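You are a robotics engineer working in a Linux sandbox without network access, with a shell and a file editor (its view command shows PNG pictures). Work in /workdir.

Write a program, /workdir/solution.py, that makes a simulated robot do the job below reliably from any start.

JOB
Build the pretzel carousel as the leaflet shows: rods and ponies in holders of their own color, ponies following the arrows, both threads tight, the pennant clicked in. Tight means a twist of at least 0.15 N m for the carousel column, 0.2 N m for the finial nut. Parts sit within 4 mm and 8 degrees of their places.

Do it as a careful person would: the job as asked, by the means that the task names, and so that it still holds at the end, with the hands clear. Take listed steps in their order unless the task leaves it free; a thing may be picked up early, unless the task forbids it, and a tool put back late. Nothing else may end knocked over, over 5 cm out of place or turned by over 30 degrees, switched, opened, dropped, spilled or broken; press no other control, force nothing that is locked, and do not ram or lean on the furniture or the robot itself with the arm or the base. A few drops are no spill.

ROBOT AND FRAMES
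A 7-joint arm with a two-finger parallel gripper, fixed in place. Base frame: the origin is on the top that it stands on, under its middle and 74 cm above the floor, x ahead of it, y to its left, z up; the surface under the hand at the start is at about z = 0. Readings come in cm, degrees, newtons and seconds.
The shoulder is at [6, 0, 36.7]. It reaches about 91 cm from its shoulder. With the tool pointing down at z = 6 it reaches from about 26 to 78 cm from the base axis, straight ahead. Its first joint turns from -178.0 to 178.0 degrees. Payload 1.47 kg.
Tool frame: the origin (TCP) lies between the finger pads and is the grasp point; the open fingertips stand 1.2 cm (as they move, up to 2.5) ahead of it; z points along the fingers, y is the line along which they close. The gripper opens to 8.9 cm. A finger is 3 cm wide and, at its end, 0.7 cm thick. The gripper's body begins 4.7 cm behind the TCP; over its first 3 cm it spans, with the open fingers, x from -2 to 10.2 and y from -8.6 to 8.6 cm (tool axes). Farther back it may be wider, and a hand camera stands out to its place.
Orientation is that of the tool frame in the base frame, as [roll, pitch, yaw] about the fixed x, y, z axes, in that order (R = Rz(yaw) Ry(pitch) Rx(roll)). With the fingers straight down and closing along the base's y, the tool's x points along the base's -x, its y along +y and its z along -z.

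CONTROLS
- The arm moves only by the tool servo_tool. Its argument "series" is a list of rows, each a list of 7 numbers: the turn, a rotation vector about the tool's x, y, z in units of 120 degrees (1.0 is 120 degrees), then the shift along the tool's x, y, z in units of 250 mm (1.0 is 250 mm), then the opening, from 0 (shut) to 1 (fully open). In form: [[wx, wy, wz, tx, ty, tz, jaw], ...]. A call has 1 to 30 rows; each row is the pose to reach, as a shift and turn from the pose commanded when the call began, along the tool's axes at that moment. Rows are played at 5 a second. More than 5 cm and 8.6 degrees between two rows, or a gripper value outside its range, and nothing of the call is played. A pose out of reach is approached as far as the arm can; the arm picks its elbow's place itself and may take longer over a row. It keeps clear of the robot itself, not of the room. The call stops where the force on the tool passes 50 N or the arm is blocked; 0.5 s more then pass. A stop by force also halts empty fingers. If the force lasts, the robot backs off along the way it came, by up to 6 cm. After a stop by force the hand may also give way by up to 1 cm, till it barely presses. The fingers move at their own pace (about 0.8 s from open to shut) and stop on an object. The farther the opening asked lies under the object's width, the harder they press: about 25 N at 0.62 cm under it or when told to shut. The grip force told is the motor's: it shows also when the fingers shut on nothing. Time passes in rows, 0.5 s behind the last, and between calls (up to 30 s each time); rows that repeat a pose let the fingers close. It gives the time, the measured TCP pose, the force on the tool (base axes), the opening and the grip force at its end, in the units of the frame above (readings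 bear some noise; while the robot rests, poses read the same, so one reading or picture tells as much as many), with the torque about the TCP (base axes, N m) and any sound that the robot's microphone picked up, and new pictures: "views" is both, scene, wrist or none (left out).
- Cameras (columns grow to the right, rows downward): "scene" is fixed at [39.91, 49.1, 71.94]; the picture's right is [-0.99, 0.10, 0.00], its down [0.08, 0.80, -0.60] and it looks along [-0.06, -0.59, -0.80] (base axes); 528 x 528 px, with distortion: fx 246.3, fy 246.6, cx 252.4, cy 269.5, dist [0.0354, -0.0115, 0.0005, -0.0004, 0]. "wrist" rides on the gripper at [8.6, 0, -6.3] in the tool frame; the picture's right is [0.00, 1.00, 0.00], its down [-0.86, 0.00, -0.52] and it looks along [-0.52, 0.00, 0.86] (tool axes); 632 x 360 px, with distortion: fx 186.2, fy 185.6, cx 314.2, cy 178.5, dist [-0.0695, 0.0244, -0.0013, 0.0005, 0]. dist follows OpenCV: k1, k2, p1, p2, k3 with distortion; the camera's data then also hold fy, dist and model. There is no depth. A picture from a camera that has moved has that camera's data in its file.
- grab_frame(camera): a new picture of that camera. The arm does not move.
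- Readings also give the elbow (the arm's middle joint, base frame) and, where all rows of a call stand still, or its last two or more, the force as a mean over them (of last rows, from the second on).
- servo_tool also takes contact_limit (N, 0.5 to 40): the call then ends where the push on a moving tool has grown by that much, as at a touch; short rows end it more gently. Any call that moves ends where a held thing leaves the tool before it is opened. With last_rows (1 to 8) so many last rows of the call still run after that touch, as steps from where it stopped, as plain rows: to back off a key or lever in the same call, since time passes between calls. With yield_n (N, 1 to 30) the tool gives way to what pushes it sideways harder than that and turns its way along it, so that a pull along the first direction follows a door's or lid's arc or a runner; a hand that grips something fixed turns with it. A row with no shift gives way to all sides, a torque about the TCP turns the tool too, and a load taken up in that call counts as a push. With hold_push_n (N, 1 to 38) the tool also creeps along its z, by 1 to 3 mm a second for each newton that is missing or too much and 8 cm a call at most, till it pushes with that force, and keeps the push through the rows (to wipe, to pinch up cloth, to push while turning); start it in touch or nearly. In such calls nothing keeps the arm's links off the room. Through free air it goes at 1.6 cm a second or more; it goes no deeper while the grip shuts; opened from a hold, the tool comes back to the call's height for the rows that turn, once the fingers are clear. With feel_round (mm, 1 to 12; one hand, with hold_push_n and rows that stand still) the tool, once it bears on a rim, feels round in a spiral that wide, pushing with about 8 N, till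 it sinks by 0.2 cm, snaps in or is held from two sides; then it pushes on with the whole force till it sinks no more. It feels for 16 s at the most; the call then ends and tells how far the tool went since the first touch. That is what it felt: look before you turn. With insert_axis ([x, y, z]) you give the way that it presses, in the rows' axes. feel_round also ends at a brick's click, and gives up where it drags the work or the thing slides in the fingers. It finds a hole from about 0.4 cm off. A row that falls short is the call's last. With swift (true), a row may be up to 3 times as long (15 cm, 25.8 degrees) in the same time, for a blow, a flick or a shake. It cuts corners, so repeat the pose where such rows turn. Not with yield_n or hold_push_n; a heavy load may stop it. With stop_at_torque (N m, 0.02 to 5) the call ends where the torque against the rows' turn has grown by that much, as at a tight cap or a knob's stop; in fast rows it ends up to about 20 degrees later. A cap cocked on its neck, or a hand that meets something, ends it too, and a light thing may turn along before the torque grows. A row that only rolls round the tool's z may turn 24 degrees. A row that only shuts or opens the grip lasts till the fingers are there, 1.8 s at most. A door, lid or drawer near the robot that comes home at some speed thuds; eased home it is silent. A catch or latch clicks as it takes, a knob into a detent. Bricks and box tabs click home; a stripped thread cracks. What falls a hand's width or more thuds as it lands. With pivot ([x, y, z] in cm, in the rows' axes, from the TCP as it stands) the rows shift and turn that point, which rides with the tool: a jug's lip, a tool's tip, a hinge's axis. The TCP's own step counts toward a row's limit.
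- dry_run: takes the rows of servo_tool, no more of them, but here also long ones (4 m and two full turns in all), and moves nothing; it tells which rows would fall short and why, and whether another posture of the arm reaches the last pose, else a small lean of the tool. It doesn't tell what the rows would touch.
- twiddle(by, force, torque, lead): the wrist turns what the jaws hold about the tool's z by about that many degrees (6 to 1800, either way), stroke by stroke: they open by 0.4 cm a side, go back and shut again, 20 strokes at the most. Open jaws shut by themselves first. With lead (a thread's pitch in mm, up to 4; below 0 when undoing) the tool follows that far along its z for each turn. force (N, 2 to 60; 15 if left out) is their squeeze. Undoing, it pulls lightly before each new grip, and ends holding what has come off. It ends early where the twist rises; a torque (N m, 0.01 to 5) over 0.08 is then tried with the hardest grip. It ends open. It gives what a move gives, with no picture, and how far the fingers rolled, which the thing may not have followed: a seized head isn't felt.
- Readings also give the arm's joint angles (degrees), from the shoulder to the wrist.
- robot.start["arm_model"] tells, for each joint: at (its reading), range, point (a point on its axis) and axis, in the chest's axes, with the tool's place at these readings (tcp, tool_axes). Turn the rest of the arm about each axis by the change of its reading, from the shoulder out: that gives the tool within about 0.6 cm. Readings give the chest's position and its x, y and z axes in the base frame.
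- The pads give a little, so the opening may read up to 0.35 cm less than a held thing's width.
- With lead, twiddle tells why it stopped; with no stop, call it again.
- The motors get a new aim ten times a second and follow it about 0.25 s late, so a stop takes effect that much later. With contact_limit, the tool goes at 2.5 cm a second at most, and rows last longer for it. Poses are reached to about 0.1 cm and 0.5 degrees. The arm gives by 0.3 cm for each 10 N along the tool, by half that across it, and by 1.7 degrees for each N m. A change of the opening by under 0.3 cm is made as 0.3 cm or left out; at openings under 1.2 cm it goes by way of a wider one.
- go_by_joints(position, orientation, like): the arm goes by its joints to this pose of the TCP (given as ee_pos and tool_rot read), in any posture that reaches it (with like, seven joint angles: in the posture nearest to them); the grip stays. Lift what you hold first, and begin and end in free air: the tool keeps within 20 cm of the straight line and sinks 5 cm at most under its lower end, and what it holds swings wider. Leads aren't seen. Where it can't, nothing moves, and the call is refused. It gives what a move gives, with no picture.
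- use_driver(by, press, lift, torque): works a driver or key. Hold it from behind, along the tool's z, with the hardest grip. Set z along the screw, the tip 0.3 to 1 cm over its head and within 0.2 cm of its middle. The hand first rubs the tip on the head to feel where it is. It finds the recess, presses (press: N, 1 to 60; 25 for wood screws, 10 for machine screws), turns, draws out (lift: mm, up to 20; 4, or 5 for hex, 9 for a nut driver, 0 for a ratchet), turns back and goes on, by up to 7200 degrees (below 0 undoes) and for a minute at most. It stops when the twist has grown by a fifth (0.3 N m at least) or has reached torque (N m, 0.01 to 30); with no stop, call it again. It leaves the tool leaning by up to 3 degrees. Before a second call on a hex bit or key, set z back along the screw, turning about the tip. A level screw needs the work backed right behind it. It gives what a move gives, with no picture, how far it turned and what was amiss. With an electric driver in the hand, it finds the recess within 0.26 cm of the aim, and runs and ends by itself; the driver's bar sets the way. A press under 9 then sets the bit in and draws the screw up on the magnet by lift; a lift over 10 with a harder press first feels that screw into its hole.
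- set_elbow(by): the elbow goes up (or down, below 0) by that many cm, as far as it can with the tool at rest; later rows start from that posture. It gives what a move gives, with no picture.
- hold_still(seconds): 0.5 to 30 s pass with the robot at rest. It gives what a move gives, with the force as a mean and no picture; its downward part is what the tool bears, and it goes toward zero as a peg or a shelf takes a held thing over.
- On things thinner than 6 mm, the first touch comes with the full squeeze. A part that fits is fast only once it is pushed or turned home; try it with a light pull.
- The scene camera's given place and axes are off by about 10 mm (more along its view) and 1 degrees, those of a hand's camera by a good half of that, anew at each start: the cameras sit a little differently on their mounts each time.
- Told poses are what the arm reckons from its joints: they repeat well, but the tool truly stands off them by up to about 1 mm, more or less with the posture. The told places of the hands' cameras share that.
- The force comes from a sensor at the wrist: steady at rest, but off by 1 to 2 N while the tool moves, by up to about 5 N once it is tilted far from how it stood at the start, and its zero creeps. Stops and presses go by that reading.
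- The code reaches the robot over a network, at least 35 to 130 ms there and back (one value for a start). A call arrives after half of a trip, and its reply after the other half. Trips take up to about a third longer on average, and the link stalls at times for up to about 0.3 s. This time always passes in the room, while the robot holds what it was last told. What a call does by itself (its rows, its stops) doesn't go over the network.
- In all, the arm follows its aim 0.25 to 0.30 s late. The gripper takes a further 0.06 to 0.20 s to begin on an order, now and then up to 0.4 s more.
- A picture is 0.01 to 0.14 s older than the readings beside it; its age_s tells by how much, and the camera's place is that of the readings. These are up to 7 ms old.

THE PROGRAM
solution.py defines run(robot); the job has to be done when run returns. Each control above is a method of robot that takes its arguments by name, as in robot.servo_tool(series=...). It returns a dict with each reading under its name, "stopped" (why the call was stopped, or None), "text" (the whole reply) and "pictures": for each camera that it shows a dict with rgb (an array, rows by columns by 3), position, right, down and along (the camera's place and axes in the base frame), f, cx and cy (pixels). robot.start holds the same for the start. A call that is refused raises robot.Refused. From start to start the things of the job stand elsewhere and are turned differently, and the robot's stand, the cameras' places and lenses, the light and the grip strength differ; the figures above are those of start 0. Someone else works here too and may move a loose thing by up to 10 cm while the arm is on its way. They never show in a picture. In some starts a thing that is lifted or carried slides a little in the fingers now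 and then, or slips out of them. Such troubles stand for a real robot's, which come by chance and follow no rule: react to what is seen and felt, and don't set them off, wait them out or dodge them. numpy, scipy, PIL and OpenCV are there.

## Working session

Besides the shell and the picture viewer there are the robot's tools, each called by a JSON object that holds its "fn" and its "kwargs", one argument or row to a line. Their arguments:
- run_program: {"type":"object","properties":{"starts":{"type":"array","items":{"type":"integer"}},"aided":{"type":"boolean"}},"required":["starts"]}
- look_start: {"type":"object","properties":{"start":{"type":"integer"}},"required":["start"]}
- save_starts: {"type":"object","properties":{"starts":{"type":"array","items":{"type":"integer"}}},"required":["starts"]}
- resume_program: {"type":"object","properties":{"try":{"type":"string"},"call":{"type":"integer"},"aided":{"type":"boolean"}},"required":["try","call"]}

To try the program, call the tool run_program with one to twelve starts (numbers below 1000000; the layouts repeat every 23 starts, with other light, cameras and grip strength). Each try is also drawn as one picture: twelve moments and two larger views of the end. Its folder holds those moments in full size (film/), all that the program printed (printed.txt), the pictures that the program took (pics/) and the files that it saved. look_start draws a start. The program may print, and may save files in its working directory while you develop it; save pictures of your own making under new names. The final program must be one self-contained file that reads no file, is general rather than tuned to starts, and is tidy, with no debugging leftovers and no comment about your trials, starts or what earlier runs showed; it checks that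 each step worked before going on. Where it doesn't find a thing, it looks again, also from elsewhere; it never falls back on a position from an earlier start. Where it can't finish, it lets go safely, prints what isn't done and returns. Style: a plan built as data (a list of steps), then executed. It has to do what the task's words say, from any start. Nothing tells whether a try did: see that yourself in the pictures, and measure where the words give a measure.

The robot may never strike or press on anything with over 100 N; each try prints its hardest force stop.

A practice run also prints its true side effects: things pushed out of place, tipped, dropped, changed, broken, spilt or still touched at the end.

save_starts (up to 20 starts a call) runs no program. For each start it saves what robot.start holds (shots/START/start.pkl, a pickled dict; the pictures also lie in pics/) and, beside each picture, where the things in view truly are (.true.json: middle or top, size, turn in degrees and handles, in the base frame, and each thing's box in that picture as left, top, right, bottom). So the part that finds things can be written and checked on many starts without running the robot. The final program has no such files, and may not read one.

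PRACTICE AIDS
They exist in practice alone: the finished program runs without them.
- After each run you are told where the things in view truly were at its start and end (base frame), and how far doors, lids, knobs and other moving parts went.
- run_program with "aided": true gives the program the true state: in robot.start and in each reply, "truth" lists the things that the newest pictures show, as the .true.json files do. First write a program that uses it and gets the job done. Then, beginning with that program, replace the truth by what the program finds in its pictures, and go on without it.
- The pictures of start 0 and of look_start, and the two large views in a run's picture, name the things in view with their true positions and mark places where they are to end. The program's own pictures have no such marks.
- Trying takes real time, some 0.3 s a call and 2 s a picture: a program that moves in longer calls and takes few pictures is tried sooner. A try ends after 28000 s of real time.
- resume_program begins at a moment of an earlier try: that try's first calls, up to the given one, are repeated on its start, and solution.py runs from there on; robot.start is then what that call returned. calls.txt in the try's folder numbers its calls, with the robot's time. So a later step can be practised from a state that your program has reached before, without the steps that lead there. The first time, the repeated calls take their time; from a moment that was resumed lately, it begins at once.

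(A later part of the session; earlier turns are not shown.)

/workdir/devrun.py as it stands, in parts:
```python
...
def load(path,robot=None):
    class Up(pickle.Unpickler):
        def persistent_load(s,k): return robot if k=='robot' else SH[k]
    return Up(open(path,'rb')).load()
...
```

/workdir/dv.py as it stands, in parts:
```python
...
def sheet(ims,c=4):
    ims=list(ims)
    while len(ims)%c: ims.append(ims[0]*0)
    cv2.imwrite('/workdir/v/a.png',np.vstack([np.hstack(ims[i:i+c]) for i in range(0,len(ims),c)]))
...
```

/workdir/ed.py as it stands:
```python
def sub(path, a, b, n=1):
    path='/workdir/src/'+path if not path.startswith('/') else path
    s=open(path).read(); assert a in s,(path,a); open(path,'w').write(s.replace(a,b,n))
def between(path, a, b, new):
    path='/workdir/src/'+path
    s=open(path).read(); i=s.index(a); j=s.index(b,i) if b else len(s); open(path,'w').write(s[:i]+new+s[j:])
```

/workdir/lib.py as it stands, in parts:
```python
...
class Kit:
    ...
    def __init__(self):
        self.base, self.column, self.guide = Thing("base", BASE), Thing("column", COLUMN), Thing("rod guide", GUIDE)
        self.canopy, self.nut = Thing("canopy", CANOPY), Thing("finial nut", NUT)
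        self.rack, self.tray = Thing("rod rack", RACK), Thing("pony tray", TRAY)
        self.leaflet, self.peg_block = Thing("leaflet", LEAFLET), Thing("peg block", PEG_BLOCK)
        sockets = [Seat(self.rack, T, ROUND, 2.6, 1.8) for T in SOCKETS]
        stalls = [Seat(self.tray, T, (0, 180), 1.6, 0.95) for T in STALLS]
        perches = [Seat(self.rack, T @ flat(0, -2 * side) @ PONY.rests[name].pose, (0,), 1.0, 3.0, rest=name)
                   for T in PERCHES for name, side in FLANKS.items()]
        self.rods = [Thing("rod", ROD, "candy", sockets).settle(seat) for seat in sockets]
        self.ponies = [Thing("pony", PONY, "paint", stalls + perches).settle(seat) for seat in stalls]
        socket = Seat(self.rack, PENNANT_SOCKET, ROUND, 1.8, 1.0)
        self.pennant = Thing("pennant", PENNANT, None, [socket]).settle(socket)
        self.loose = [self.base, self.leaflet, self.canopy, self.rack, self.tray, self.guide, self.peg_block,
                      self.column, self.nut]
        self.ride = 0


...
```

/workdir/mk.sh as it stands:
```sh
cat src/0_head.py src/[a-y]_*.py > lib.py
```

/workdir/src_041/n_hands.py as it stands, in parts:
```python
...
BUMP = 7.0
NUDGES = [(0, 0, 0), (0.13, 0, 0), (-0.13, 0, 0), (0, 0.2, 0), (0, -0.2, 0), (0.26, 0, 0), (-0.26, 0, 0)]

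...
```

```bash
cd /workdir; grep -n "^POCKET" src/*.py; cat > t_x.py <<'E'
from dv import *
R=pickle.load(open('poke.pkl','rb'))
ims=[]
for host in('base','pony tray'):
  for wide in (1,0):
    S=[r for r in R if r['host']==host and (r['w']>3)==wide]
    F=[r for r in S if r['first']]; print(host,'wide' if wide else 'flank',len(S),'first',len(F),'ok %.2f'%np.mean([r['z']<.55 for r in F]),'later ok %.2f'%np.mean([r['z']<.55 for r in S if not r['first']]))
    im=np.full((400,400,3),255,np.uint8)
    for g in np.arange(-.4,.41,.1): c=int(200+450*g); cv2.line(im,(c,0),(c,400),(225,)*3); cv2.line(im,(0,c),(400,c),(225,)*3)
    for r in S:
        if r['tilt']>8: continue
        ok=r['z']<.55; cv2.circle(im,(int(200+450*r['off'][0]),int(200-450*r['off'][1])),3,(0,160,0) if ok else (0,0,255),-1 if r['first'] else 1)
    cv2.putText(im,host+(' wide' if wide else ' flank'),(3,14),0,.5,(0,0,0)); ims.append(im)
sheet(ims,2)
S=[r for r in R if r['w']>3 and r['first'] and r['tilt']<8]
for lo,hi in((0,10),(10,20),(20,33),(33,60)):
  for sg in (1,-1):
    F=[r for r in S if lo<=abs(r['lean'])<hi and sg*r['toolx'][2,0]>0]
    if F: print(lo,hi,'camera',('low','high')[sg>0],len(F),'%.2f'%np.mean([r['z']<.55 for r in F]))
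E
python3 t_x.py
```

```text
src/f_shapes.py:86:POCKET = rectangle(1.05, 0.39)[::-1]
base wide 215 first 174 ok 0.78 later ok 0.20
base flank 57 first 19 ok 0.42 later ok 0.00
pony tray wide 91 first 53 ok 0.60 later ok 0.13
pony tray flank 28 first 16 ok 0.62 later ok 0.08
10 20 camera high 2 1.00
10 20 camera low 98 0.71
20 33 camera high 21 0.76
20 33 camera low 36 0.78
33 60 camera high 14 0.86
33 60 camera low 34 0.85
```

View /workdir/v/a.png

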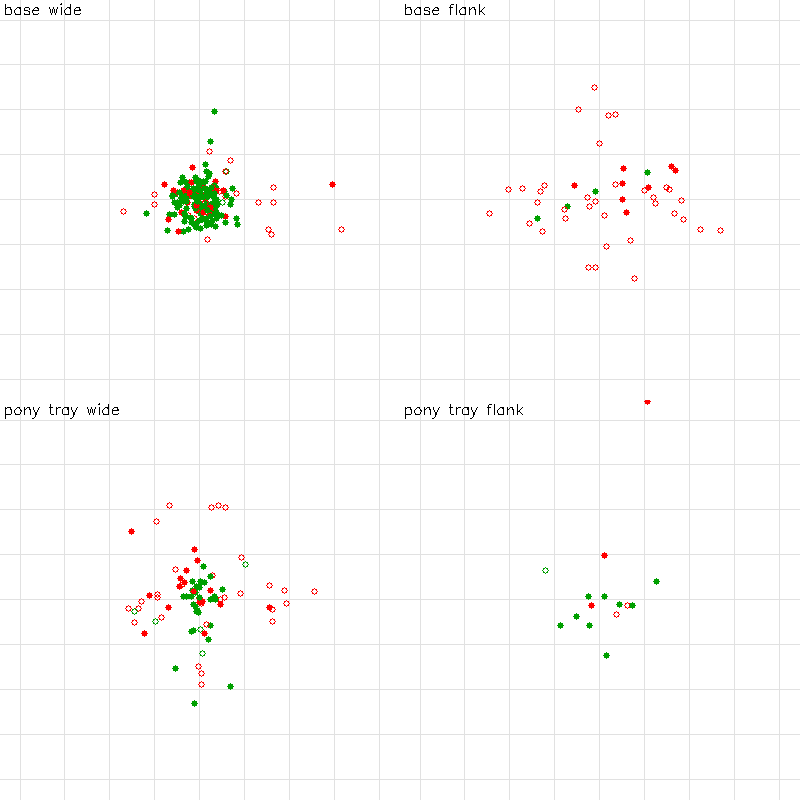

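```bash
cd /workdir; grep -l "feel_round" runs/0[0-3]*/log.txt | head -30 | tr '\n' ' '; grep -A1 "feel_round" runs/041*/log.txt | cut -c1-260 | head -20
```

```text
runs/026_start3/log.txt runs/029_start0/log.txt runs/029_start12/log.txt runs/029_start13/log.txt runs/029_start3/log.txt runs/032_start0/log.txt runs/032_start12/log.txt runs/032_start15/log.txt runs/032_start16/log.txt runs/032_start17/log.txt runs/032_start19/log.txt runs/032_start22/log.txt runs/033_start1/log.txt runs/033_start16/log.txt runs/033_start19/log.txt runs/033_start2/log.txt runs/033_start22/log.txt runs/033_start4/log.txt runs/033_start5/log.txt runs/039_start1/log.txt runs/039_start3/log.txt runs/041_start230/log.txt:531 servo {'hold_push_n': 5, 'feel_round': 4, 'insert_axis': [0.26, 0.0, 0.97]} n3 d0.00 dq3 -1 t 1240.0 [-0.1, -31.54, 25.37] [179.9, 15.6, 121.4] F [0.1, 0.2, 1.0] T [0.0, -0.01, 0.0] w 0.61 q [-106, -32, -1, 162, 18, 40, 120]
runs/041_start230/log.txt-    ['the tool went since the first touch: [-0.25, 0.34, -0.97]', 'stopped in row 3: it sank and bears again, or is held from two sides']
--
runs/041_start232/log.txt:143 servo {'hold_push_n': 5, 'feel_round': 4, 'insert_axis': [0.59, 0.0, 0.81]} n3 d0.00 dq3 1 t 418.9 [55.89, 0.3, 14.68] [-179.9, 36.1, -90.6] F [0.4, 4.9, 1.0] T [0.05, -0.01, -0.02] w 2.8 q [-13, 28, 0, 114, 44, 55, 46]
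runs/041_start232/log.txt:144 servo {'hold_push_n': 5, 'feel_round': 4, 'insert_axis': [0.59, 0.0, 0.81]} n3 d0.00 dq3 -0 t 437.7 [55.91, 0.3, 13.94] [179.8, 35.8, -91.2] F [1.3, 1.8, 2.6] T [0.02, 0.02, -0.02] w 2.8 q [-13, 29, 0, 115, 45, 54, 46]
runs/041_start232/log.txt-    ['the tool went since the first touch: [0.02, 0.02, -0.06]']
--
runs/041_start233/log.txt:126 servo {'hold_push_n': 5, 'feel_round': 4, 'insert_axis': [-0.59, 0.0, 0.81]} n3 d0.00 dq3 1 t 328.3 [18.31, -35.5, 14.44] [180.0, -35.7, 3.7] F [2.9, 0.1, 1.4] T [0.12, -0.02, 0.09] w 2.79 q [-80, 8, -6, 146, 59, 44, -140]
runs/041_start233/log.txt-127 servo  n1 d0.00 dq3 -0 t 329.3 [18.13, -35.54, 14.47] [180.0, -35.7, 3.7] F [-0.1, -0.6, 0.5] T [0.07, 0.03, 0.06] w 3.89 q [-80, 8, -6, 146, 59, 44, -140]
--
runs/041_start233/log.txt:596 servo {'hold_push_n': 5, 'feel_round': 4, 'insert_axis': [0.26, 0.0, 0.97]} n3 d0.00 dq3 -0 t 1315.2 [18.8, -35.94, 25.34] [-179.8, 15.9, -85.5] F [-0.5, -0.7, 2.1] T [-0.07, 0.01, -0.02] w 0.61 q [-70, 1, -2, 127, 4, 68, 11]
runs/041_start233/log.txt-    ['the tool went since the first touch: [-0.05, -0.15, -0.75]', 'stopped in row 3: it sank and bears again, or is held from two sides']
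--
runs/041_start234/log.txt:112 servo {'hold_push_n': 5, 'feel_round': 4, 'insert_axis': [-0.59, 0.0, 0.81]} n3 d0.00 dq3 1 t 296.8 [34.87, -25.61, 13.92] [179.9, -37.2, -61.1] F [-0.3, -1.3, 0.4] T [0.06, -0.12, 0.1] w 2.81 q [-21, 16, -1, 166, 38, -38, 2]
runs/041_start234/log.txt-    ['the tool went since the first touch: [-0.02, 0.13, -0.05]', 'stopped in row 3: it sank and bears again, or is held from two sides']
--
runs/041_start234/log.txt:663 servo {'hold_push_n': 5, 'feel_round': 4, 'insert_axis': [-0.26, 0.01, 0.97]} n3 d0.00 dq3 0 t 1351.0 [35.34, -26.18, 25.43] [-179.8, -15.0, -0.2] F [1.6, -1.5, 1.7] T [0.28, 0.22, 0.08] w 0.61 q [-43, -15, -3, 149, 17, 37, -58]
runs/041_start234/log.txt-    ['the tool went since the first touch: [0.1, 0.02, -0.67]', 'stopped in row 3: it sank and bears again, or is held from two sides']
--
runs/041_start235/log.txt:108 servo {'hold_push_n': 5, 'feel_round': 4, 'insert_axis': [-0.59, -0.0, 0.81]} n3 d0.00 dq3 2 t 291.2 [31.31, 34.73, 14.02] [179.9, -36.2, 158.3] F [-0.4, 0.5, 1.6] T [-0.11, -0.12, 0.03] w 2.81 q [38, 24, 2, 122, 36, 59, -144]
```

```bash
cd /workdir; cat > t_x.py <<'E'
from dv import *
R=pickle.load(open('poke.pkl','rb'))
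for r in R:
    if r['w']<3 and r['first']: print(r['d'],r['n'],r['host'],r['off'].round(2),'z %.2f'%r['z'],r['rot'].round(0),'true tilt',r['tilt'])
E
python3 t_x.py
```

```text
041_start238 78 pony tray [-0.02  0.01  0.39] z 0.39 [ 0. -0. -0.] true tilt 1
041_start238 87 pony tray [-0.02 -0.01  0.99] z 0.99 [-0. -0. -0.] true tilt 6
041_start238 102 pony tray [0.02 0.04 0.94] z 0.93 [ 0. -0. -0.] true tilt 18
041_start238 116 pony tray [30.69 31.89 -0.9 ] z -0.90 [ 19. -11. -41.] true tilt 15
041_start240 78 pony tray [0.01 0.01 0.01] z 0.01 [-0.  0. -0.] true tilt 1
041_start240 87 pony tray [ 0.07 -0.01  0.88] z 0.01 [ 0. -0. -0.] true tilt 0
041_start240 100 pony tray [0.13 0.04 0.91] z 0.00 [ 0. -0.  0.] true tilt 0
041_start241 111 pony tray [-0.05 -0.04  0.01] z 0.01 [-0.  0.  0.] true tilt 1
/033_start19 94 pony tray [ 0.01 -0.12  0.01] z 0.01 [ 0. -0. -1.] true tilt 1
s/033_start2 130 pony tray [0.11 0.44 1.18] z 1.18 [-0.  0. -0.] true tilt 1
s/033_start2 136 pony tray [-0.02 -0.06  0.91] z 0.08 [0. 0. 0.] true tilt 2
/033_start22 64 pony tray [-0.09 -0.06  0.01] z 0.01 [0. 0. 0.] true tilt 0
s/033_start3 93 pony tray [-0.25  0.5   1.19] z 1.19 [ 1.  0. -1.] true tilt 1
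s/033_start4 94 pony tray [0.01 0.1  1.39] z 1.39 [ 2. -0. -0.] true tilt 1
/038_start14 148 base [ 0.06 -0.03  1.15] z 1.17 [-0. -0. -0.] true tilt 2
/038_start14 152 base [-0.14 -0.04  0.1 ] z 0.10 [-0. -0.  0.] true tilt 2
s/038_start7 24 base [0.17 0.07 0.84] z 0.88 [ 0. -0. -0.] true tilt 1
s/038_start7 37 base [0.05 0.07 1.63] z 1.63 [-0. -0. -0.] true tilt 7
s/038_start7 45 base [18.53  1.79 -0.34] z -0.34 [-23. -37.   0.] true tilt 7
s/038_start7 74 base [-0.06  0.03  0.97] z 0.98 [ 0. -0.  0.] true tilt 0
s/038_start7 78 base [-0.07 -0.02 -0.45] z -0.45 [ 0. -0.  0.] true tilt 0
s/038_start7 106 base [0.11 0.03 0.96] z 0.97 [ 0. -0.  0.] true tilt 0
s/038_start7 115 pony tray [-5.74 -9.42  0.62] z 0.62 [ 28.  29. -23.] true tilt 18
s/038_start7 151 base [0.05 0.04 0.98] z 0.98 [ 0. -0. -0.] true tilt 0
s/038_start7 154 base [ 0.11  0.06 -0.01] z -0.01 [0. 0. 0.] true tilt 0
s/038_start7 228 base [ 0.05 -0.    1.59] z 1.59 [ 0. -0. -0.] true tilt 18
s/038_start7 233 base [18.82 35.14 -1.58] z -1.58 [ 22. -17.  19.] true tilt 18
s/038_start7 255 base [0.03 0.   1.63] z 1.63 [-0. -0.  0.] true tilt 18
s/038_start7 257 base [17.92 34.59 -1.02] z -1.02 [21. -2. 21.] true tilt 18
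s/038_start8 78 base [0.05 0.   1.03] z 1.02 [ 0. -0. -0.] true tilt 4
s/038_start8 124 base [-0.01  0.02 -0.02] z -0.02 [-0.  0.  0.] true tilt 2
s/038_start9 163 base [0.16 0.07 0.98] z 1.06 [-0. -0. -0.] true tilt 1
s/038_start9 172 base [0.07 0.01 1.86] z 1.85 [-0.  0.  0.] true tilt 24
s/038_start9 174 base [-29.59  31.58  -0.47] z -0.47 [ 42. -21.  65.] true tilt 24
/040_start10 149 pony tray [ 0.04 -0.01 -0.03] z -0.03 [ 0. -0.  0.] true tilt 1
```

```bash
cd /workdir; python3 - <<'E'
from ed import *
sub('n_hands.py','NUDGES = [(0, 0, 0), (0.13, 0, 0), (-0.13, 0, 0), (0, 0.2, 0), (0, -0.2, 0), (0.26, 0, 0), (-0.26, 0, 0)]',
 'NUDGES = [(0, 0, 0), (0.13, 0, 0), (-0.13, 0, 0), (0, 0.13, 0), (0, -0.13, 0), (0.24, 0, 0), (-0.24, 0, 0)]')
E
sh mk.sh; python3 -c "import lib"; cp sol_dev.py solution.py; rm -rf src_042; cp -r src src_042
```

```text
(no output)
```

{"fn": "run_program", "kwargs": {
  "starts": [242,243,244,245,246,247,248,249,250,251,252,240],
  "aided": true
}}

```text
start 242: the program ran to its end; ended at 1316 s after 577 calls; force stops 0; side effects: none; picture: runs/042_start242/film.png
truly, at the start (base frame, cm): carousel base middle [33.4, 10.8, 2.1], turned -53.0 degrees; rod guide middle [19.8, 24.4, 1.0], turned 48.0 degrees; pink pretzel rod middle [38.3, -6.2, 7.4], turned 131.0 degrees; white pretzel rod middle [47.0, 1.2, 7.4], turned 131.0 degrees; pink pretzel rod middle [41.2, -3.7, 7.4], turned 131.0 degrees; white pretzel rod middle [49.9, 3.7, 7.4], turned 131.0 degrees; pink pretzel rod middle [44.1, -1.3, 7.4], turned 131.0 degrees; white pretzel rod middle [52.7, 6.2, 7.4], turned 131.0 degrees; blue pony middle [43.0, -17.3, 4.0], turned -78.0 degrees; yellow pony middle [48.8, -16.1, 4.0], turned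 -78.0 degrees; purple pony middle [54.7, -14.8, 4.0], turned -78.0 degrees; blue pony middle [44.7, -25.7, 4.0], turned -78.0 degrees; yellow pony middle [50.6, -24.5, 4.0], turned -78.0 degrees; purple pony middle [56.5, -23.3, 4.0], turned -78.0 degrees; striped canopy middle [8.3, 51.0, 2.9], turned 44.0 degrees; carousel column middle [22.7, 2.7, 1.1], turned 164.0 degrees
truly, at the end (base frame, cm): carousel base middle [32.1, -32.4, 2.1], turned -53.0 degrees; pink pretzel rod middle [31.6, -28.4, 8.8], turned 97.0 degrees; white pretzel rod middle [28.4, -30.7, 8.8], turned -173.0 degrees; white pretzel rod middle [35.2, -30.0, 8.8], turned 37.0 degrees; blue pony middle [27.7, -26.4, 5.6], turned -143.0 degrees; yellow pony middle [24.8, -33.2, 5.6], turned -84.0 degrees; yellow pony middle [39.4, -31.5, 5.6], turned 96.0 degrees; purple pony middle [35.1, -25.6, 5.6], turned 157.0 degrees; striped canopy middle [32.1, -32.4, 15.9], turned 153.0 degrees; carousel column middle [32.1, -32.4, 11.2], turned 36.0 degrees; finial nut middle [32.1, -32.4, 20.2], turned -65.0 degrees; pennant middle [30.5, -32.6, 22.7], turned -171.0 degrees; pony board middle [49.8, -20.6, 1.1], turned -78.0 degrees
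prepared
done: make room round the base
done: screw on the column
done: seat the rod guide
done: seat the white rod
done: seat the white rod
done: seat the white rod
done: seat the pink rod
done: seat the pink rod
done: seat the pink rod
done: seat the yellow pony
done: seat the blue pony
done: seat the blue pony
done: seat the yellow pony
done: seat the purple pony
done: seat the purple pony
done: look over the base
done: seat the canopy
done: screw on the finial nut
done: click in the pennant

start 243: the program ran to its end; ended at 1475 s after 684 calls; force stops 0; side effects: none; picture: runs/042_start243/film.png
truly, at the start (base frame, cm): carousel base middle [40.3, 28.1, 2.1], turned 101.0 degrees; rod guide middle [19.8, 29.6, 1.0], turned 22.0 degrees; pink pretzel rod middle [57.2, 11.8, 7.4], turned 179.0 degrees; white pretzel rod middle [57.5, 23.2, 7.4], turned 179.0 degrees; pink pretzel rod middle [57.3, 15.6, 7.4], turned 179.0 degrees; white pretzel rod middle [57.6, 27.0, 7.4], turned 179.0 degrees; pink pretzel rod middle [57.4, 19.4, 7.4], turned 179.0 degrees; white pretzel rod middle [57.7, 30.8, 7.4], turned 179.0 degrees; blue pony middle [68.9, 19.0, 4.0], turned -10.0 degrees; yellow pony middle [69.9, 24.9, 4.0], turned -10.0 degrees; purple pony middle [70.9, 30.8, 4.0], turned -10.0 degrees; blue pony middle [77.3, 17.5, 4.0], turned -10.0 degrees; yellow pony middle [78.3, 23.4, 4.0], turned -10.0 degrees; purple pony middle [79.3, 29.4, 4.0], turned -10.0 degrees; striped canopy middle [-2.1, 30.9, 2.9], turned -43.0 degrees; carousel column middle [44.3, 6.4, 1.1], turned -133.0 degrees
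truly, at the end (base frame, cm): carousel base middle [40.3, 28.1, 2.1], turned 100.0 degrees; blue pony middle [39.0, 35.3, 5.6], turned -170.0 degrees; yellow pony middle [33.4, 30.6, 5.6], turned -110.0 degrees; purple pony middle [45.9, 32.8, 5.6], turned 130.0 degrees; striped canopy middle [40.3, 28.1, 15.9], turned -17.0 degrees; finial nut middle [40.3, 28.1, 20.2], turned -113.0 degrees; pennant middle [41.5, 29.2, 22.7], turned 41.0 degrees; leaflet middle [37.6, 50.8, 13.3], turned -1.0 degrees; rod holder middle [57.3, 19.2, 1.5], turned -2.0 degrees; peg block middle [23.5, 15.0, 1.2], turned 0.0 degrees
prepared
done: make room round the base
screw on the column: the column doesn't go in
done: make room round the base
screw on the column: something is in the way
done: screw on the column
done: seat the rod guide
done: seat the pink rod
done: seat the pink rod
done: seat the pink rod
done: seat the white rod
done: seat the white rod
done: seat the white rod
done: seat the blue pony
done: seat the yellow pony
done: seat the purple pony
done: seat the blue pony
done: seat the yellow pony
seat the purple pony: the purple pony doesn't go in
done: seat the purple pony
done: look over the base
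done: seat the canopy
done: screw on the finial nut
done: click in the pennant

start 244: the program ran to its end; ended at 1566 s after 744 calls; force stops 0; side effects: none; picture: runs/042_start244/film.png
truly, at the start (base frame, cm): carousel base middle [33.9, 14.7, 2.1], turned -55.0 degrees; rod guide middle [59.8, 13.3, 1.0], turned 23.0 degrees; pink pretzel rod middle [23.1, 1.3, 7.4], turned 48.0 degrees; white pretzel rod middle [31.6, -6.3, 7.4], turned 48.0 degrees; pink pretzel rod middle [25.9, -1.2, 7.4], turned 48.0 degrees; white pretzel rod middle [34.4, -8.9, 7.4], turned 48.0 degrees; pink pretzel rod middle [28.7, -3.8, 7.4], turned 48.0 degrees; white pretzel rod middle [37.2, -11.4, 7.4], turned 48.0 degrees; blue pony middle [22.2, -16.5, 4.0], turned -141.0 degrees; yellow pony middle [25.9, -21.2, 4.0], turned -141.0 degrees; purple pony middle [29.7, -25.9, 4.0], turned -141.0 degrees; blue pony middle [15.5, -21.9, 4.0], turned -141.0 degrees; yellow pony middle [19.2, -26.6, 4.0], turned -141.0 degrees; purple pony middle [23.0, -31.2, 4.0], turned -141.0 degrees; striped canopy middle [82.4, 23.8, 2.9], turned -158.0 degrees; carousel column middle [51.9, 2.8, 1.1], turned 155.0 degrees
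truly, at the end (base frame, cm): carousel base middle [33.3, 36.5, 2.1], turned -55.0 degrees; striped canopy middle [33.3, 36.5, 15.9], turned -121.0 degrees; finial nut middle [33.3, 36.5, 20.2], turned -179.0 degrees; pennant middle [33.2, 38.2, 22.7], turned 94.0 degrees; peg block middle [50.6, 22.3, 1.2], turned -135.0 degrees
prepared
done: make room round the base
done: screw on the column
done: seat the rod guide
done: seat the white rod
done: seat the white rod
done: seat the white rod
done: seat the pink rod
done: seat the pink rod
done: seat the pink rod
seat the purple pony: the purple pony doesn't go in
done: make room round the base
done: seat the purple pony
done: seat the purple pony
seat the yellow pony: things don't stand as planned
done: seat the yellow pony
seat the yellow pony: the yellow pony doesn't go in
done: make room round the base
done: seat the yellow pony
done: seat the blue pony
seat the blue pony: something is in the way
done: seat the blue pony
done: look over the base
done: seat the canopy
done: screw on the finial nut
done: click in the pennant

start 245: the program ran to its end; ended at 1667 s after 715 calls; force stops 0; side effects: none; picture: runs/042_start245/film.png
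truly, at the start (base frame, cm): carousel base middle [31.8, 7.0, 2.1], turned 39.0 degrees; rod guide middle [44.8, -6.4, 1.0], turned 47.0 degrees; pink pretzel rod middle [23.1, -9.3, 7.4], turned 36.0 degrees; white pretzel rod middle [29.9, -18.5, 7.4], turned 36.0 degrees; pink pretzel rod middle [25.4, -12.3, 7.4], turned 36.0 degrees; white pretzel rod middle [32.1, -21.5, 7.4], turned 36.0 degrees; pink pretzel rod middle [27.6, -15.4, 7.4], turned 36.0 degrees; white pretzel rod middle [34.4, -24.6, 7.4], turned 36.0 degrees; blue pony middle [8.8, -19.4, 4.0], turned -125.0 degrees; yellow pony middle [13.7, -22.9, 4.0], turned -125.0 degrees; purple pony middle [18.6, -26.3, 4.0], turned -125.0 degrees; blue pony middle [3.9, -26.4, 4.0], turned -125.0 degrees; yellow pony middle [8.8, -29.9, 4.0], turned -125.0 degrees; purple pony middle [13.7, -33.3, 4.0], turned -125.0 degrees; striped canopy middle [72.0, 21.8, 2.9], turned 71.0 degrees; carousel column middle [55.9, 12.2, 1.1], turned 179.0 degrees
truly, at the end (base frame, cm): carousel base middle [31.0, 32.2, 2.1], turned 39.0 degrees; rod guide middle [31.0, 32.2, 11.4], turned 156.0 degrees; white pretzel rod middle [34.9, 32.8, 8.8], turned 129.0 degrees; pink pretzel rod middle [33.5, 29.1, 8.8], turned 9.0 degrees; white pretzel rod middle [29.6, 28.5, 8.8], turned 10.0 degrees; pink pretzel rod middle [27.0, 31.6, 8.8], turned -140.0 degrees; blue pony middle [36.8, 36.9, 5.6], turned 129.0 degrees; yellow pony middle [32.2, 24.9, 5.6], turned 9.0 degrees; purple pony middle [37.9, 29.5, 5.6], turned 69.0 degrees; blue pony middle [25.3, 27.5, 5.6], turned -51.0 degrees; purple pony middle [24.1, 34.8, 5.6], turned -111.0 degrees; striped canopy middle [31.0, 32.2, 15.9], turned 109.0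 degrees; carousel column middle [31.0, 32.2, 11.2], turned 45.0 degrees; finial nut middle [31.0, 32.2, 20.2], turned 78.0 degrees; pennant middle [30.8, 33.8, 22.7], turned 98.0 degrees; peg block middle [45.1, 15.9, 1.2], turned -135.0 degrees
prepared
done: make room round the base
done: screw on the column
done: seat the rod guide
done: seat the white rod
done: seat the white rod
done: seat the white rod
done: seat the pink rod
done: seat the pink rod
done: seat the pink rod
done: seat the purple pony
done: seat the yellow pony
done: seat the purple pony
seat the blue pony: there is no free way
seat the blue pony: go_by_joints was refused: it found no way there; nothing moved
seat the blue pony: the blue pony is not where it was
done: seat the yellow pony
done: seat the blue pony
seat the blue pony: go_by_joints was refused: it found no way there; nothing moved
seat the blue pony: go_by_joints was refused: it found no way there; nothing moved
done: seat the blue pony
done: look over the base
done: seat the canopy
done: screw on the finial nut
done: click in the pennant

start 246: the program ran to its end; ended at 1271 s after 567 calls; force stops 0; side effects: none; picture: runs/042_start246/film.png
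truly, at the start (base frame, cm): carousel base middle [26.6, 14.1, 2.1], turned -86.0 degrees; rod guide middle [32.8, 35.0, 1.0], turned -95.0 degrees; pink pretzel rod middle [23.3, -4.3, 7.4], turned 94.0 degrees; white pretzel rod middle [34.6, -3.5, 7.4], turned 94.0 degrees; pink pretzel rod middle [27.1, -4.0, 7.4], turned 94.0 degrees; white pretzel rod middle [38.4, -3.2, 7.4], turned 94.0 degrees; pink pretzel rod middle [30.8, -3.8, 7.4], turned 94.0 degrees; white pretzel rod middle [42.2, -2.9, 7.4], turned 94.0 degrees; blue pony middle [17.9, -18.0, 4.0], turned -73.0 degrees; yellow pony middle [23.7, -16.3, 4.0], turned -73.0 degrees; purple pony middle [29.4, -14.6, 4.0], turned -73.0 degrees; blue pony middle [20.4, -26.3, 4.0], turned -73.0 degrees; yellow pony middle [26.1, -24.6, 4.0], turned -73.0 degrees; purple pony middle [31.9, -22.9, 4.0], turned -73.0 degrees; striped canopy middle [38.2, 55.5, 2.9], turned 123.0 degrees; carousel column middle [7.1, 43.8, 1.1], turned 89.0 degrees
truly, at the end (base frame, cm): carousel base middle [35.0, 11.0, 2.1], turned -86.0 degrees; purple pony middle [41.1, 15.1, 5.6], turned 124.0 degrees; blue pony middle [34.6, 18.4, 5.6], turned -177.0 degrees; yellow pony middle [28.3, 14.3, 5.6], turned -117.0 degrees; striped canopy middle [35.0, 11.0, 15.9], turned 111.0 degrees; finial nut middle [35.0, 11.0, 20.2], turned -110.0 degrees; pennant middle [34.1, 12.4, 22.7], turned 120.0 degrees; leaflet middle [56.0, 13.3, 13.3], turned -91.0 degrees; rod holder middle [30.7, -3.8, 1.5], turned -86.0 degrees; peg block middle [20.0, 31.5, 1.2], turned -90.0 degrees
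prepared
done: make room round the base
done: screw on the column
done: seat the rod guide
done: seat the white rod
done: seat the white rod
done: seat the white rod
done: seat the pink rod
done: seat the pink rod
done: seat the pink rod
done: seat the purple pony
done: seat the yellow pony
done: seat the blue pony
done: seat the purple pony
done: seat the yellow pony
done: seat the blue pony
done: look over the base
done: seat the canopy
done: screw on the finial nut
done: click in the pennant

start 247: the program ran to its end; ended at 1418 s after 635 calls; force stops 0; side effects: none; picture: runs/042_start247/film.png
truly, at the start (base frame, cm): carousel base middle [27.3, 21.7, 2.1], turned 123.0 degrees; rod guide middle [56.0, 11.1, 1.0], turned -145.0 degrees; pink pretzel rod middle [26.7, -3.4, 7.4], turned 42.0 degrees; white pretzel rod middle [34.2, -11.9, 7.4], turned 42.0 degrees; pink pretzel rod middle [29.2, -6.2, 7.4], turned 42.0 degrees; white pretzel rod middle [36.8, -14.8, 7.4], turned 42.0 degrees; pink pretzel rod middle [31.7, -9.1, 7.4], turned 42.0 degrees; white pretzel rod middle [39.3, -17.6, 7.4], turned 42.0 degrees; blue pony middle [19.7, -14.3, 4.0], turned -141.0 degrees; yellow pony middle [23.5, -19.0, 4.0], turned -141.0 degrees; purple pony middle [27.3, -23.6, 4.0], turned -141.0 degrees; blue pony middle [13.1, -19.8, 4.0], turned -141.0 degrees; yellow pony middle [16.9, -24.4, 4.0], turned -141.0 degrees; purple pony middle [20.7, -29.1, 4.0], turned -141.0 degrees; striped canopy middle [68.8, 36.5, 2.9], turned -36.0 degrees; carousel column middle [78.2, 20.6, 1.1], turned -130.0 degrees
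truly, at the end (base frame, cm): carousel base middle [31.4, 31.9, 2.1], turned 123.0 degrees; white pretzel rod middle [35.0, 30.1, 8.8], turned -27.0 degrees; pink pretzel rod middle [31.6, 27.9, 8.8], turned 33.0 degrees; white pretzel rod middle [28.0, 29.7, 8.8], turned -117.0 degrees; blue pony middle [35.5, 25.7, 5.6], turned 33.0 degrees; yellow pony middle [38.9, 32.3, 5.6], turned 93.0 degrees; purple pony middle [28.1, 25.3, 5.6], turned -27.0 degrees; yellow pony middle [24.0, 31.5, 5.6], turned -87.0 degrees; striped canopy middle [31.5, 31.9, 15.9], turned -19.0 degrees; finial nut middle [31.4, 31.9, 20.2], turned -97.0 degrees; pennant middle [31.3, 33.5, 22.7], turned 94.0 degrees; peg block middle [50.6, 22.3, 1.2], turned -135.0 degrees
prepared
done: make room round the base
done: screw on the column
done: seat the rod guide
done: seat the white rod
done: seat the white rod
done: seat the white rod
done: seat the pink rod
done: seat the pink rod
done: seat the pink rod
done: seat the purple pony
done: seat the purple pony
done: seat the yellow pony
done: seat the yellow pony
done: seat the blue pony
done: seat the blue pony
done: look over the base
done: seat the canopy
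done: screw on the finial nut
done: click in the pennant

start 248: the program ran to its end; ended at 1319 s after 614 calls; force stops 0; side effects: none; picture: runs/042_start248/film.png
truly, at the start (base frame, cm): carousel base middle [37.8, -2.5, 2.1], turned -135.0 degrees; rod guide middle [53.1, 8.2, 1.0], turned -153.0 degrees; pink pretzel rod middle [22.0, -6.1, 7.4], turned 49.0 degrees; white pretzel rod middle [30.6, -13.5, 7.4], turned 49.0 degrees; pink pretzel rod middle [24.9, -8.6, 7.4], turned 49.0 degrees; white pretzel rod middle [33.5, -16.0, 7.4], turned 49.0 degrees; pink pretzel rod middle [27.8, -11.0, 7.4], turned 49.0 degrees; white pretzel rod middle [36.4, -18.5, 7.4], turned 49.0 degrees; blue pony middle [17.9, -18.9, 4.0], turned -156.0 degrees; yellow pony middle [20.3, -24.4, 4.0], turned -156.0 degrees; purple pony middle [22.7, -29.9, 4.0], turned -156.0 degrees; blue pony middle [10.0, -22.3, 4.0], turned -156.0 degrees; yellow pony middle [12.4, -27.8, 4.0], turned -156.0 degrees; purple pony middle [14.8, -33.3, 4.0], turned -156.0 degrees; striped canopy middle [72.3, 21.2, 2.9], turned -14.0 degrees; carousel column middle [22.2, 5.1, 1.1], turned -152.0 degrees
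truly, at the end (base frame, cm): carousel base middle [37.8, -2.5, 2.1], turned -135.0 degrees; blue pony middle [32.6, -7.7, 5.6], turned -45.0 degrees; yellow pony middle [39.7, -9.7, 5.6], turned 15.0 degrees; purple pony middle [45.0, -4.4, 5.6], turned 74.0 degrees; striped canopy middle [37.9, -2.5, 15.9], turned -33.0 degrees; finial nut middle [37.8, -2.5, 20.2], turned 78.0 degrees; pennant middle [38.7, -1.1, 22.7], turned 59.0 degrees; rod holder middle [27.7, -10.9, 1.5], turned -131.0 degrees; leaflet middle [54.6, -22.1, 13.3], turned -133.0 degrees; peg block middle [43.5, 15.2, 1.2], turned -135.0 degrees
prepared
done: make room round the base
done: screw on the column
done: seat the rod guide
done: seat the white rod
done: seat the white rod
done: seat the white rod
done: seat the pink rod
done: seat the pink rod
done: seat the pink rod
done: seat the purple pony
done: seat the purple pony
done: seat the yellow pony
done: seat the yellow pony
done: seat the blue pony
done: seat the blue pony
done: look over the base
done: seat the canopy
done: screw on the finial nut
done: click in the pennant

start 249: the program ran to its end; ended at 1246 s after 572 calls; force stops 0; side effects: none; picture: runs/042_start249/film.png
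truly, at the start (base frame, cm): carousel base middle [32.3, 36.0, 2.1], turned -86.0 degrees; rod guide middle [34.8, 56.5, 1.0], turned -165.0 degrees; pink pretzel rod middle [20.9, 21.8, 7.4], turned 87.0 degrees; white pretzel rod middle [32.3, 21.2, 7.4], turned 87.0 degrees; pink pretzel rod middle [24.7, 21.6, 7.4], turned 87.0 degrees; white pretzel rod middle [36.1, 21.0, 7.4], turned 87.0 degrees; pink pretzel rod middle [28.5, 21.4, 7.4], turned 87.0 degrees; white pretzel rod middle [39.9, 20.8, 7.4], turned 87.0 degrees; blue pony middle [28.3, 1.9, 4.0], turned -54.0 degrees; yellow pony middle [33.1, 5.4, 4.0], turned -54.0 degrees; purple pony middle [37.9, 9.0, 4.0], turned -54.0 degrees; blue pony middle [33.3, -5.1, 4.0], turned -54.0 degrees; yellow pony middle [38.2, -1.5, 4.0], turned -54.0 degrees; purple pony middle [43.0, 2.0, 4.0], turned -54.0 degrees; striped canopy middle [33.2, 77.6, 2.9], turned 54.0 degrees; carousel column middle [14.8, 33.2, 1.1], turned 4.0 degrees
truly, at the end (base frame, cm): carousel base middle [32.3, 35.9, 2.1], turned -86.0 degrees; striped canopy middle [32.3, 36.0, 15.9], turned 63.0 degrees; finial nut middle [32.3, 35.9, 20.2], turned 158.0 degrees; pennant middle [32.6, 37.6, 22.7], turned 78.0 degrees; leaflet middle [55.5, 38.5, 13.3], turned -93.0 degrees; rod holder middle [28.2, 21.5, 1.5], turned -94.0 degrees; peg block middle [20.0, 51.5, 1.2], turned -90.0 degrees
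prepared
done: make room round the base
done: screw on the column
done: seat the rod guide
done: seat the white rod
done: seat the white rod
done: seat the white rod
done: seat the pink rod
done: seat the pink rod
done: seat the pink rod
done: seat the purple pony
done: seat the purple pony
done: seat the yellow pony
seat the blue pony: things don't stand as planned
done: seat the blue pony
done: seat the yellow pony
seat the blue pony: go_by_joints was refused: it found no way there; nothing moved
seat the blue pony: go_by_joints was refused: it found no way there; nothing moved
done: seat the blue pony
done: look over the base
done: seat the canopy
done: screw on the finial nut
done: click in the pennant

start 250: the program ran to its end; ended at 1291 s after 577 calls; force stops 0; side effects: none; picture: runs/042_start250/film.png
truly, at the start (base frame, cm): carousel base middle [33.9, -3.4, 2.1], turned -51.0 degrees; rod guide middle [28.2, 22.6, 1.0], turned 37.0 degrees; pink pretzel rod middle [44.8, -15.6, 7.4], turned 129.0 degrees; white pretzel rod middle [53.6, -8.4, 7.4], turned 129.0 degrees; pink pretzel rod middle [47.7, -13.2, 7.4], turned 129.0 degrees; white pretzel rod middle [56.5, -6.0, 7.4], turned 129.0 degrees; pink pretzel rod middle [50.7, -10.8, 7.4], turned 129.0 degrees; white pretzel rod middle [59.5, -3.6, 7.4], turned 129.0 degrees; blue pony middle [54.7, -28.8, 4.0], turned -24.0 degrees; yellow pony middle [57.1, -23.3, 4.0], turned -24.0 degrees; purple pony middle [59.5, -17.8, 4.0], turned -24.0 degrees; blue pony middle [62.5, -32.3, 4.0], turned -24.0 degrees; yellow pony middle [65.0, -26.8, 4.0], turned -24.0 degrees; purple pony middle [67.4, -21.3, 4.0], turned -24.0 degrees; striped canopy middle [6.9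, 33.8, 2.9], turned 96.0 degrees; carousel column middle [46.8, 7.8, 1.1], turned -58.0 degrees
truly, at the end (base frame, cm): carousel base middle [35.5, -36.5, 2.1], turned -52.0 degrees; pink pretzel rod middle [35.0, -32.6, 8.8], turned 113.0 degrees; white pretzel rod middle [38.6, -34.1, 8.8], turned 113.0 degrees; blue pony middle [31.0, -30.7, 5.6], turned -142.0 degrees; purple pony middle [38.3, -29.7, 5.6], turned 158.0 degrees; striped canopy middle [35.5, -36.5, 15.9], turned -167.0 degrees; finial nut middle [35.5, -36.5, 20.2], turned -101.0 degrees; pennant middle [33.9, -36.8, 22.7], turned -170.0 degrees; pony board middle [61.2, -25.1, 1.1], turned -24.0 degrees; rod holder middle [50.4, -11.0, 1.5], turned -51.0 degrees
prepared
make room round the base: the base is not where it was
done: make room round the base
done: screw on the column
done: seat the rod guide
done: seat the pink rod
done: seat the pink rod
done: seat the pink rod
done: seat the white rod
done: seat the white rod
done: seat the white rod
done: seat the yellow pony
done: seat the purple pony
seat the blue pony: things don't stand as planned
done: seat the blue pony
done: seat the yellow pony
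done: seat the purple pony
done: seat the blue pony
done: look over the base
done: seat the canopy
done: screw on the finial nut
done: click in the pennant

start 251: the program ran to its end; ended at 1243 s after 595 calls; force stops 0; side effects: none; picture: runs/042_start251/film.png
truly, at the start (base frame, cm): carousel base middle [47.1, 1.3, 2.1], turned -136.0 degrees; rod guide middle [63.4, 14.5, 1.0], turned -121.0 degrees; pink pretzel rod middle [25.7, 0.3, 7.4], turned 40.0 degrees; white pretzel rod middle [33.1, -8.4, 7.4], turned 40.0 degrees; pink pretzel rod middle [28.2, -2.6, 7.4], turned 40.0 degrees; white pretzel rod middle [35.5, -11.3, 7.4], turned 40.0 degrees; pink pretzel rod middle [30.6, -5.5, 7.4], turned 40.0 degrees; white pretzel rod middle [38.0, -14.2, 7.4], turned 40.0 degrees; blue pony middle [16.3, -15.8, 4.0], turned -113.0 degrees; yellow pony middle [21.8, -18.2, 4.0], turned -113.0 degrees; purple pony middle [27.3, -20.6, 4.0], turned -113.0 degrees; blue pony middle [12.9, -23.7, 4.0], turned -113.0 degrees; yellow pony middle [18.4, -26.1, 4.0], turned -113.0 degrees; purple pony middle [23.9, -28.5, 4.0], turned -113.0 degrees; striped canopy middle [73.7, 31.1, 2.9], turned 48.0 degrees; carousel column middle [41.9, 27.0, 1.1], turned 32.0 degrees
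truly, at the end (base frame, cm): carousel base middle [47.1, 1.3, 2.1], turned -136.0 degrees; blue pony middle [41.8, -3.9, 5.6], turned -46.0 degrees; yellow pony middle [48.8, -5.9, 5.6], turned 14.0 degrees; striped canopy middle [47.1, 1.2, 15.9], turned 32.0 degrees; finial nut middle [47.1, 1.3, 20.2], turned 88.0 degrees; pennant middle [48.3, 2.4, 22.7], turned 43.0 degrees; leaflet middle [64.3, -14.8, 13.3], turned -135.0 degrees; rod holder middle [30.5, -5.3, 1.5], turned -140.0 degrees; peg block middle [50.6, 22.3, 1.2], turned -135.0 degrees
prepared
done: make room round the base
done: screw on the column
done: seat the rod guide
done: seat the white rod
done: seat the white rod
done: seat the white rod
done: seat the pink rod
done: seat the pink rod
done: seat the pink rod
done: seat the purple pony
done: seat the purple pony
done: seat the yellow pony
seat the blue pony: go_by_joints was refused: it found no way there; nothing moved
seat the blue pony: go_by_joints was refused: it found no way there; nothing moved
seat the blue pony: go_by_joints was refused: it found no way there; nothing moved
seat the blue pony: go_by_joints was refused: it found no way there; nothing moved
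done: seat the blue pony
done: seat the yellow pony
done: seat the blue pony
done: look over the base
done: seat the canopy
done: screw on the finial nut
done: click in the pennant

start 252: the program ran to its end; ended at 1704 s after 779 calls; force stops 0; side effects: none; picture: runs/042_start252/film.png
truly, at the start (base frame, cm): carousel base middle [39.5, 8.1, 2.1], turned 51.0 degrees; rod guide middle [64.7, 13.2, 1.0], turned -137.0 degrees; pink pretzel rod middle [25.6, -1.4, 7.4], turned 43.0 degrees; white pretzel rod middle [33.4, -9.8, 7.4], turned 43.0 degrees; pink pretzel rod middle [28.2, -4.2, 7.4], turned 43.0 degrees; white pretzel rod middle [35.9, -12.6, 7.4], turned 43.0 degrees; pink pretzel rod middle [30.8, -7.0, 7.4], turned 43.0 degrees; white pretzel rod middle [38.5, -15.4, 7.4], turned 43.0 degrees; blue pony middle [16.9, -14.5, 4.0], turned -126.0 degrees; yellow pony middle [21.7, -18.0, 4.0], turned -126.0 degrees; purple pony middle [26.6, -21.5, 4.0], turned -126.0 degrees; blue pony middle [11.9, -21.5, 4.0], turned -126.0 degrees; yellow pony middle [16.7, -25.0, 4.0], turned -126.0 degrees; purple pony middle [21.6, -28.5, 4.0], turned -126.0 degrees; striped canopy middle [79.3, 26.1, 2.9], turned -147.0 degrees; carousel column middle [47.1, 28.2, 1.1], turned -6.0 degrees
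truly, at the end (base frame, cm): carousel base middle [39.5, 8.2, 2.1], turned 51.0 degrees; pink pretzel rod middle [40.1, 12.1, 8.8], turned 111.0 degrees; blue pony middle [44.2, 13.9, 5.6], turned 141.0 degrees; yellow pony middle [36.9, 15.1, 5.6], turned -160.0 degrees; purple pony middle [32.2, 9.4, 5.6], turned -99.0 degrees; striped canopy middle [39.5, 8.1, 15.9], turned -158.0 degrees; finial nut middle [39.5, 8.2, 20.2], turned 93.0 degrees; pennant middle [40.5, 9.5, 22.7], turned 52.0 degrees; rod holder middle [30.6, -6.8, 1.5], turned -137.0 degrees; peg block middle [55.3, 22.3, 1.2], turned -128.0 degrees; leaflet middle [54.5, -19.8, 13.3], turned -134.0 degrees
prepared
done: make room round the base
done: screw on the column
done: seat the rod guide
done: seat the white rod
done: seat the white rod
done: seat the white rod
done: seat the pink rod
done: seat the pink rod
done: seat the pink rod
seat the purple pony: the purple pony doesn't go in
seat the purple pony: things don't stand as planned
seat the purple pony: no grip serves for the purple pony
done: seat the purple pony
done: seat the yellow pony
done: seat the yellow pony
done: seat the blue pony
done: seat the blue pony
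done: seat the purple pony
done: look over the base
done: seat the blue pony
done: seat the canopy
done: screw on the finial nut
done: click in the pennant

start 240: the program ran to its end; ended at 1356 s after 624 calls; force stops 0; side effects: none; picture: runs/042_start240/film.png
truly, at the start (base frame, cm): carousel base middle [40.6, 25.6, 2.1], turned 102.0 degrees; rod guide middle [20.7, 25.9, 1.0], turned 85.0 degrees; pink pretzel rod middle [57.7, 11.5, 7.4], turned -175.0 degrees; white pretzel rod middle [56.7, 22.9, 7.4], turned -175.0 degrees; pink pretzel rod middle [57.3, 15.3, 7.4], turned -175.0 degrees; white pretzel rod middle [56.4, 26.6, 7.4], turned -175.0 degrees; pink pretzel rod middle [57.0, 19.1, 7.4], turned -175.0 degrees; white pretzel rod middle [56.0, 30.4, 7.4], turned -175.0 degrees; blue pony middle [69.7, 17.2, 4.0], turned 14.0 degrees; yellow pony middle [68.2, 23.1, 4.0], turned 14.0 degrees; purple pony middle [66.7, 28.9, 4.0], turned 14.0 degrees; blue pony middle [78.1, 19.4, 4.0], turned 14.0 degrees; yellow pony middle [76.6, 25.2, 4.0], turned 14.0 degrees; purple pony middle [75.1, 31.0, 4.0], turned 14.0 degrees; striped canopy middle [1.9, 35.7, 2.9], turned -87.0 degrees; carousel column middle [32.5, 8.3, 1.1], turned 84.0 degrees
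truly, at the end (base frame, cm): carousel base middle [40.6, 25.6, 2.1], turned 102.0 degrees; pink pretzel rod middle [39.3, 21.8, 8.8], turned -79.0 degrees; white pretzel rod middle [36.7, 24.8, 8.8], turned -153.0 degrees; white pretzel rod middle [43.2, 22.6, 8.8], turned 101.0 degrees; yellow pony middle [33.7, 27.9, 5.6], turned -108.0 degrees; blue pony middle [42.1, 18.3, 5.6], turned 11.0 degrees; yellow pony middle [47.6, 23.2, 5.6], turned 71.0 degrees; purple pony middle [35.0, 20.7, 5.6], turned -49.0 degrees; striped canopy middle [40.6, 25.5, 15.9], turned -53.0 degrees; carousel column middle [40.6, 25.6, 11.2], turned -78.0 degrees; finial nut middle [40.6, 25.6, 20.2], turned -88.0 degrees; pennant middle [41.8, 26.7, 22.7], turned 43.0 degrees; leaflet middle [47.5, 50.6, 13.3], turned 2.0 degrees; rod holder middle [57.0, 18.8, 1.5], turned 5.0 degrees; peg block middle [23.5, 15.0, 1.2], turned 0.0 degrees; pony board middle [72.3, 24.0, 1.1], turned 14.0 degrees
prepared
done: make room round the base
done: screw on the column
done: seat the rod guide
done: seat the pink rod
done: seat the pink rod
done: seat the pink rod
done: seat the white rod
done: seat the white rod
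done: seat the white rod
done: seat the blue pony
done: seat the yellow pony
done: seat the purple pony
done: seat the blue pony
seat the yellow pony: things don't stand as planned
seat the yellow pony: things don't stand as planned
seat the yellow pony: the yellow pony is not where it was
done: seat the yellow pony
done: seat the purple pony
done: look over the base
done: seat the canopy
screw on the finial nut: something is in the way
done: screw on the finial nut
done: click in the pennant
```

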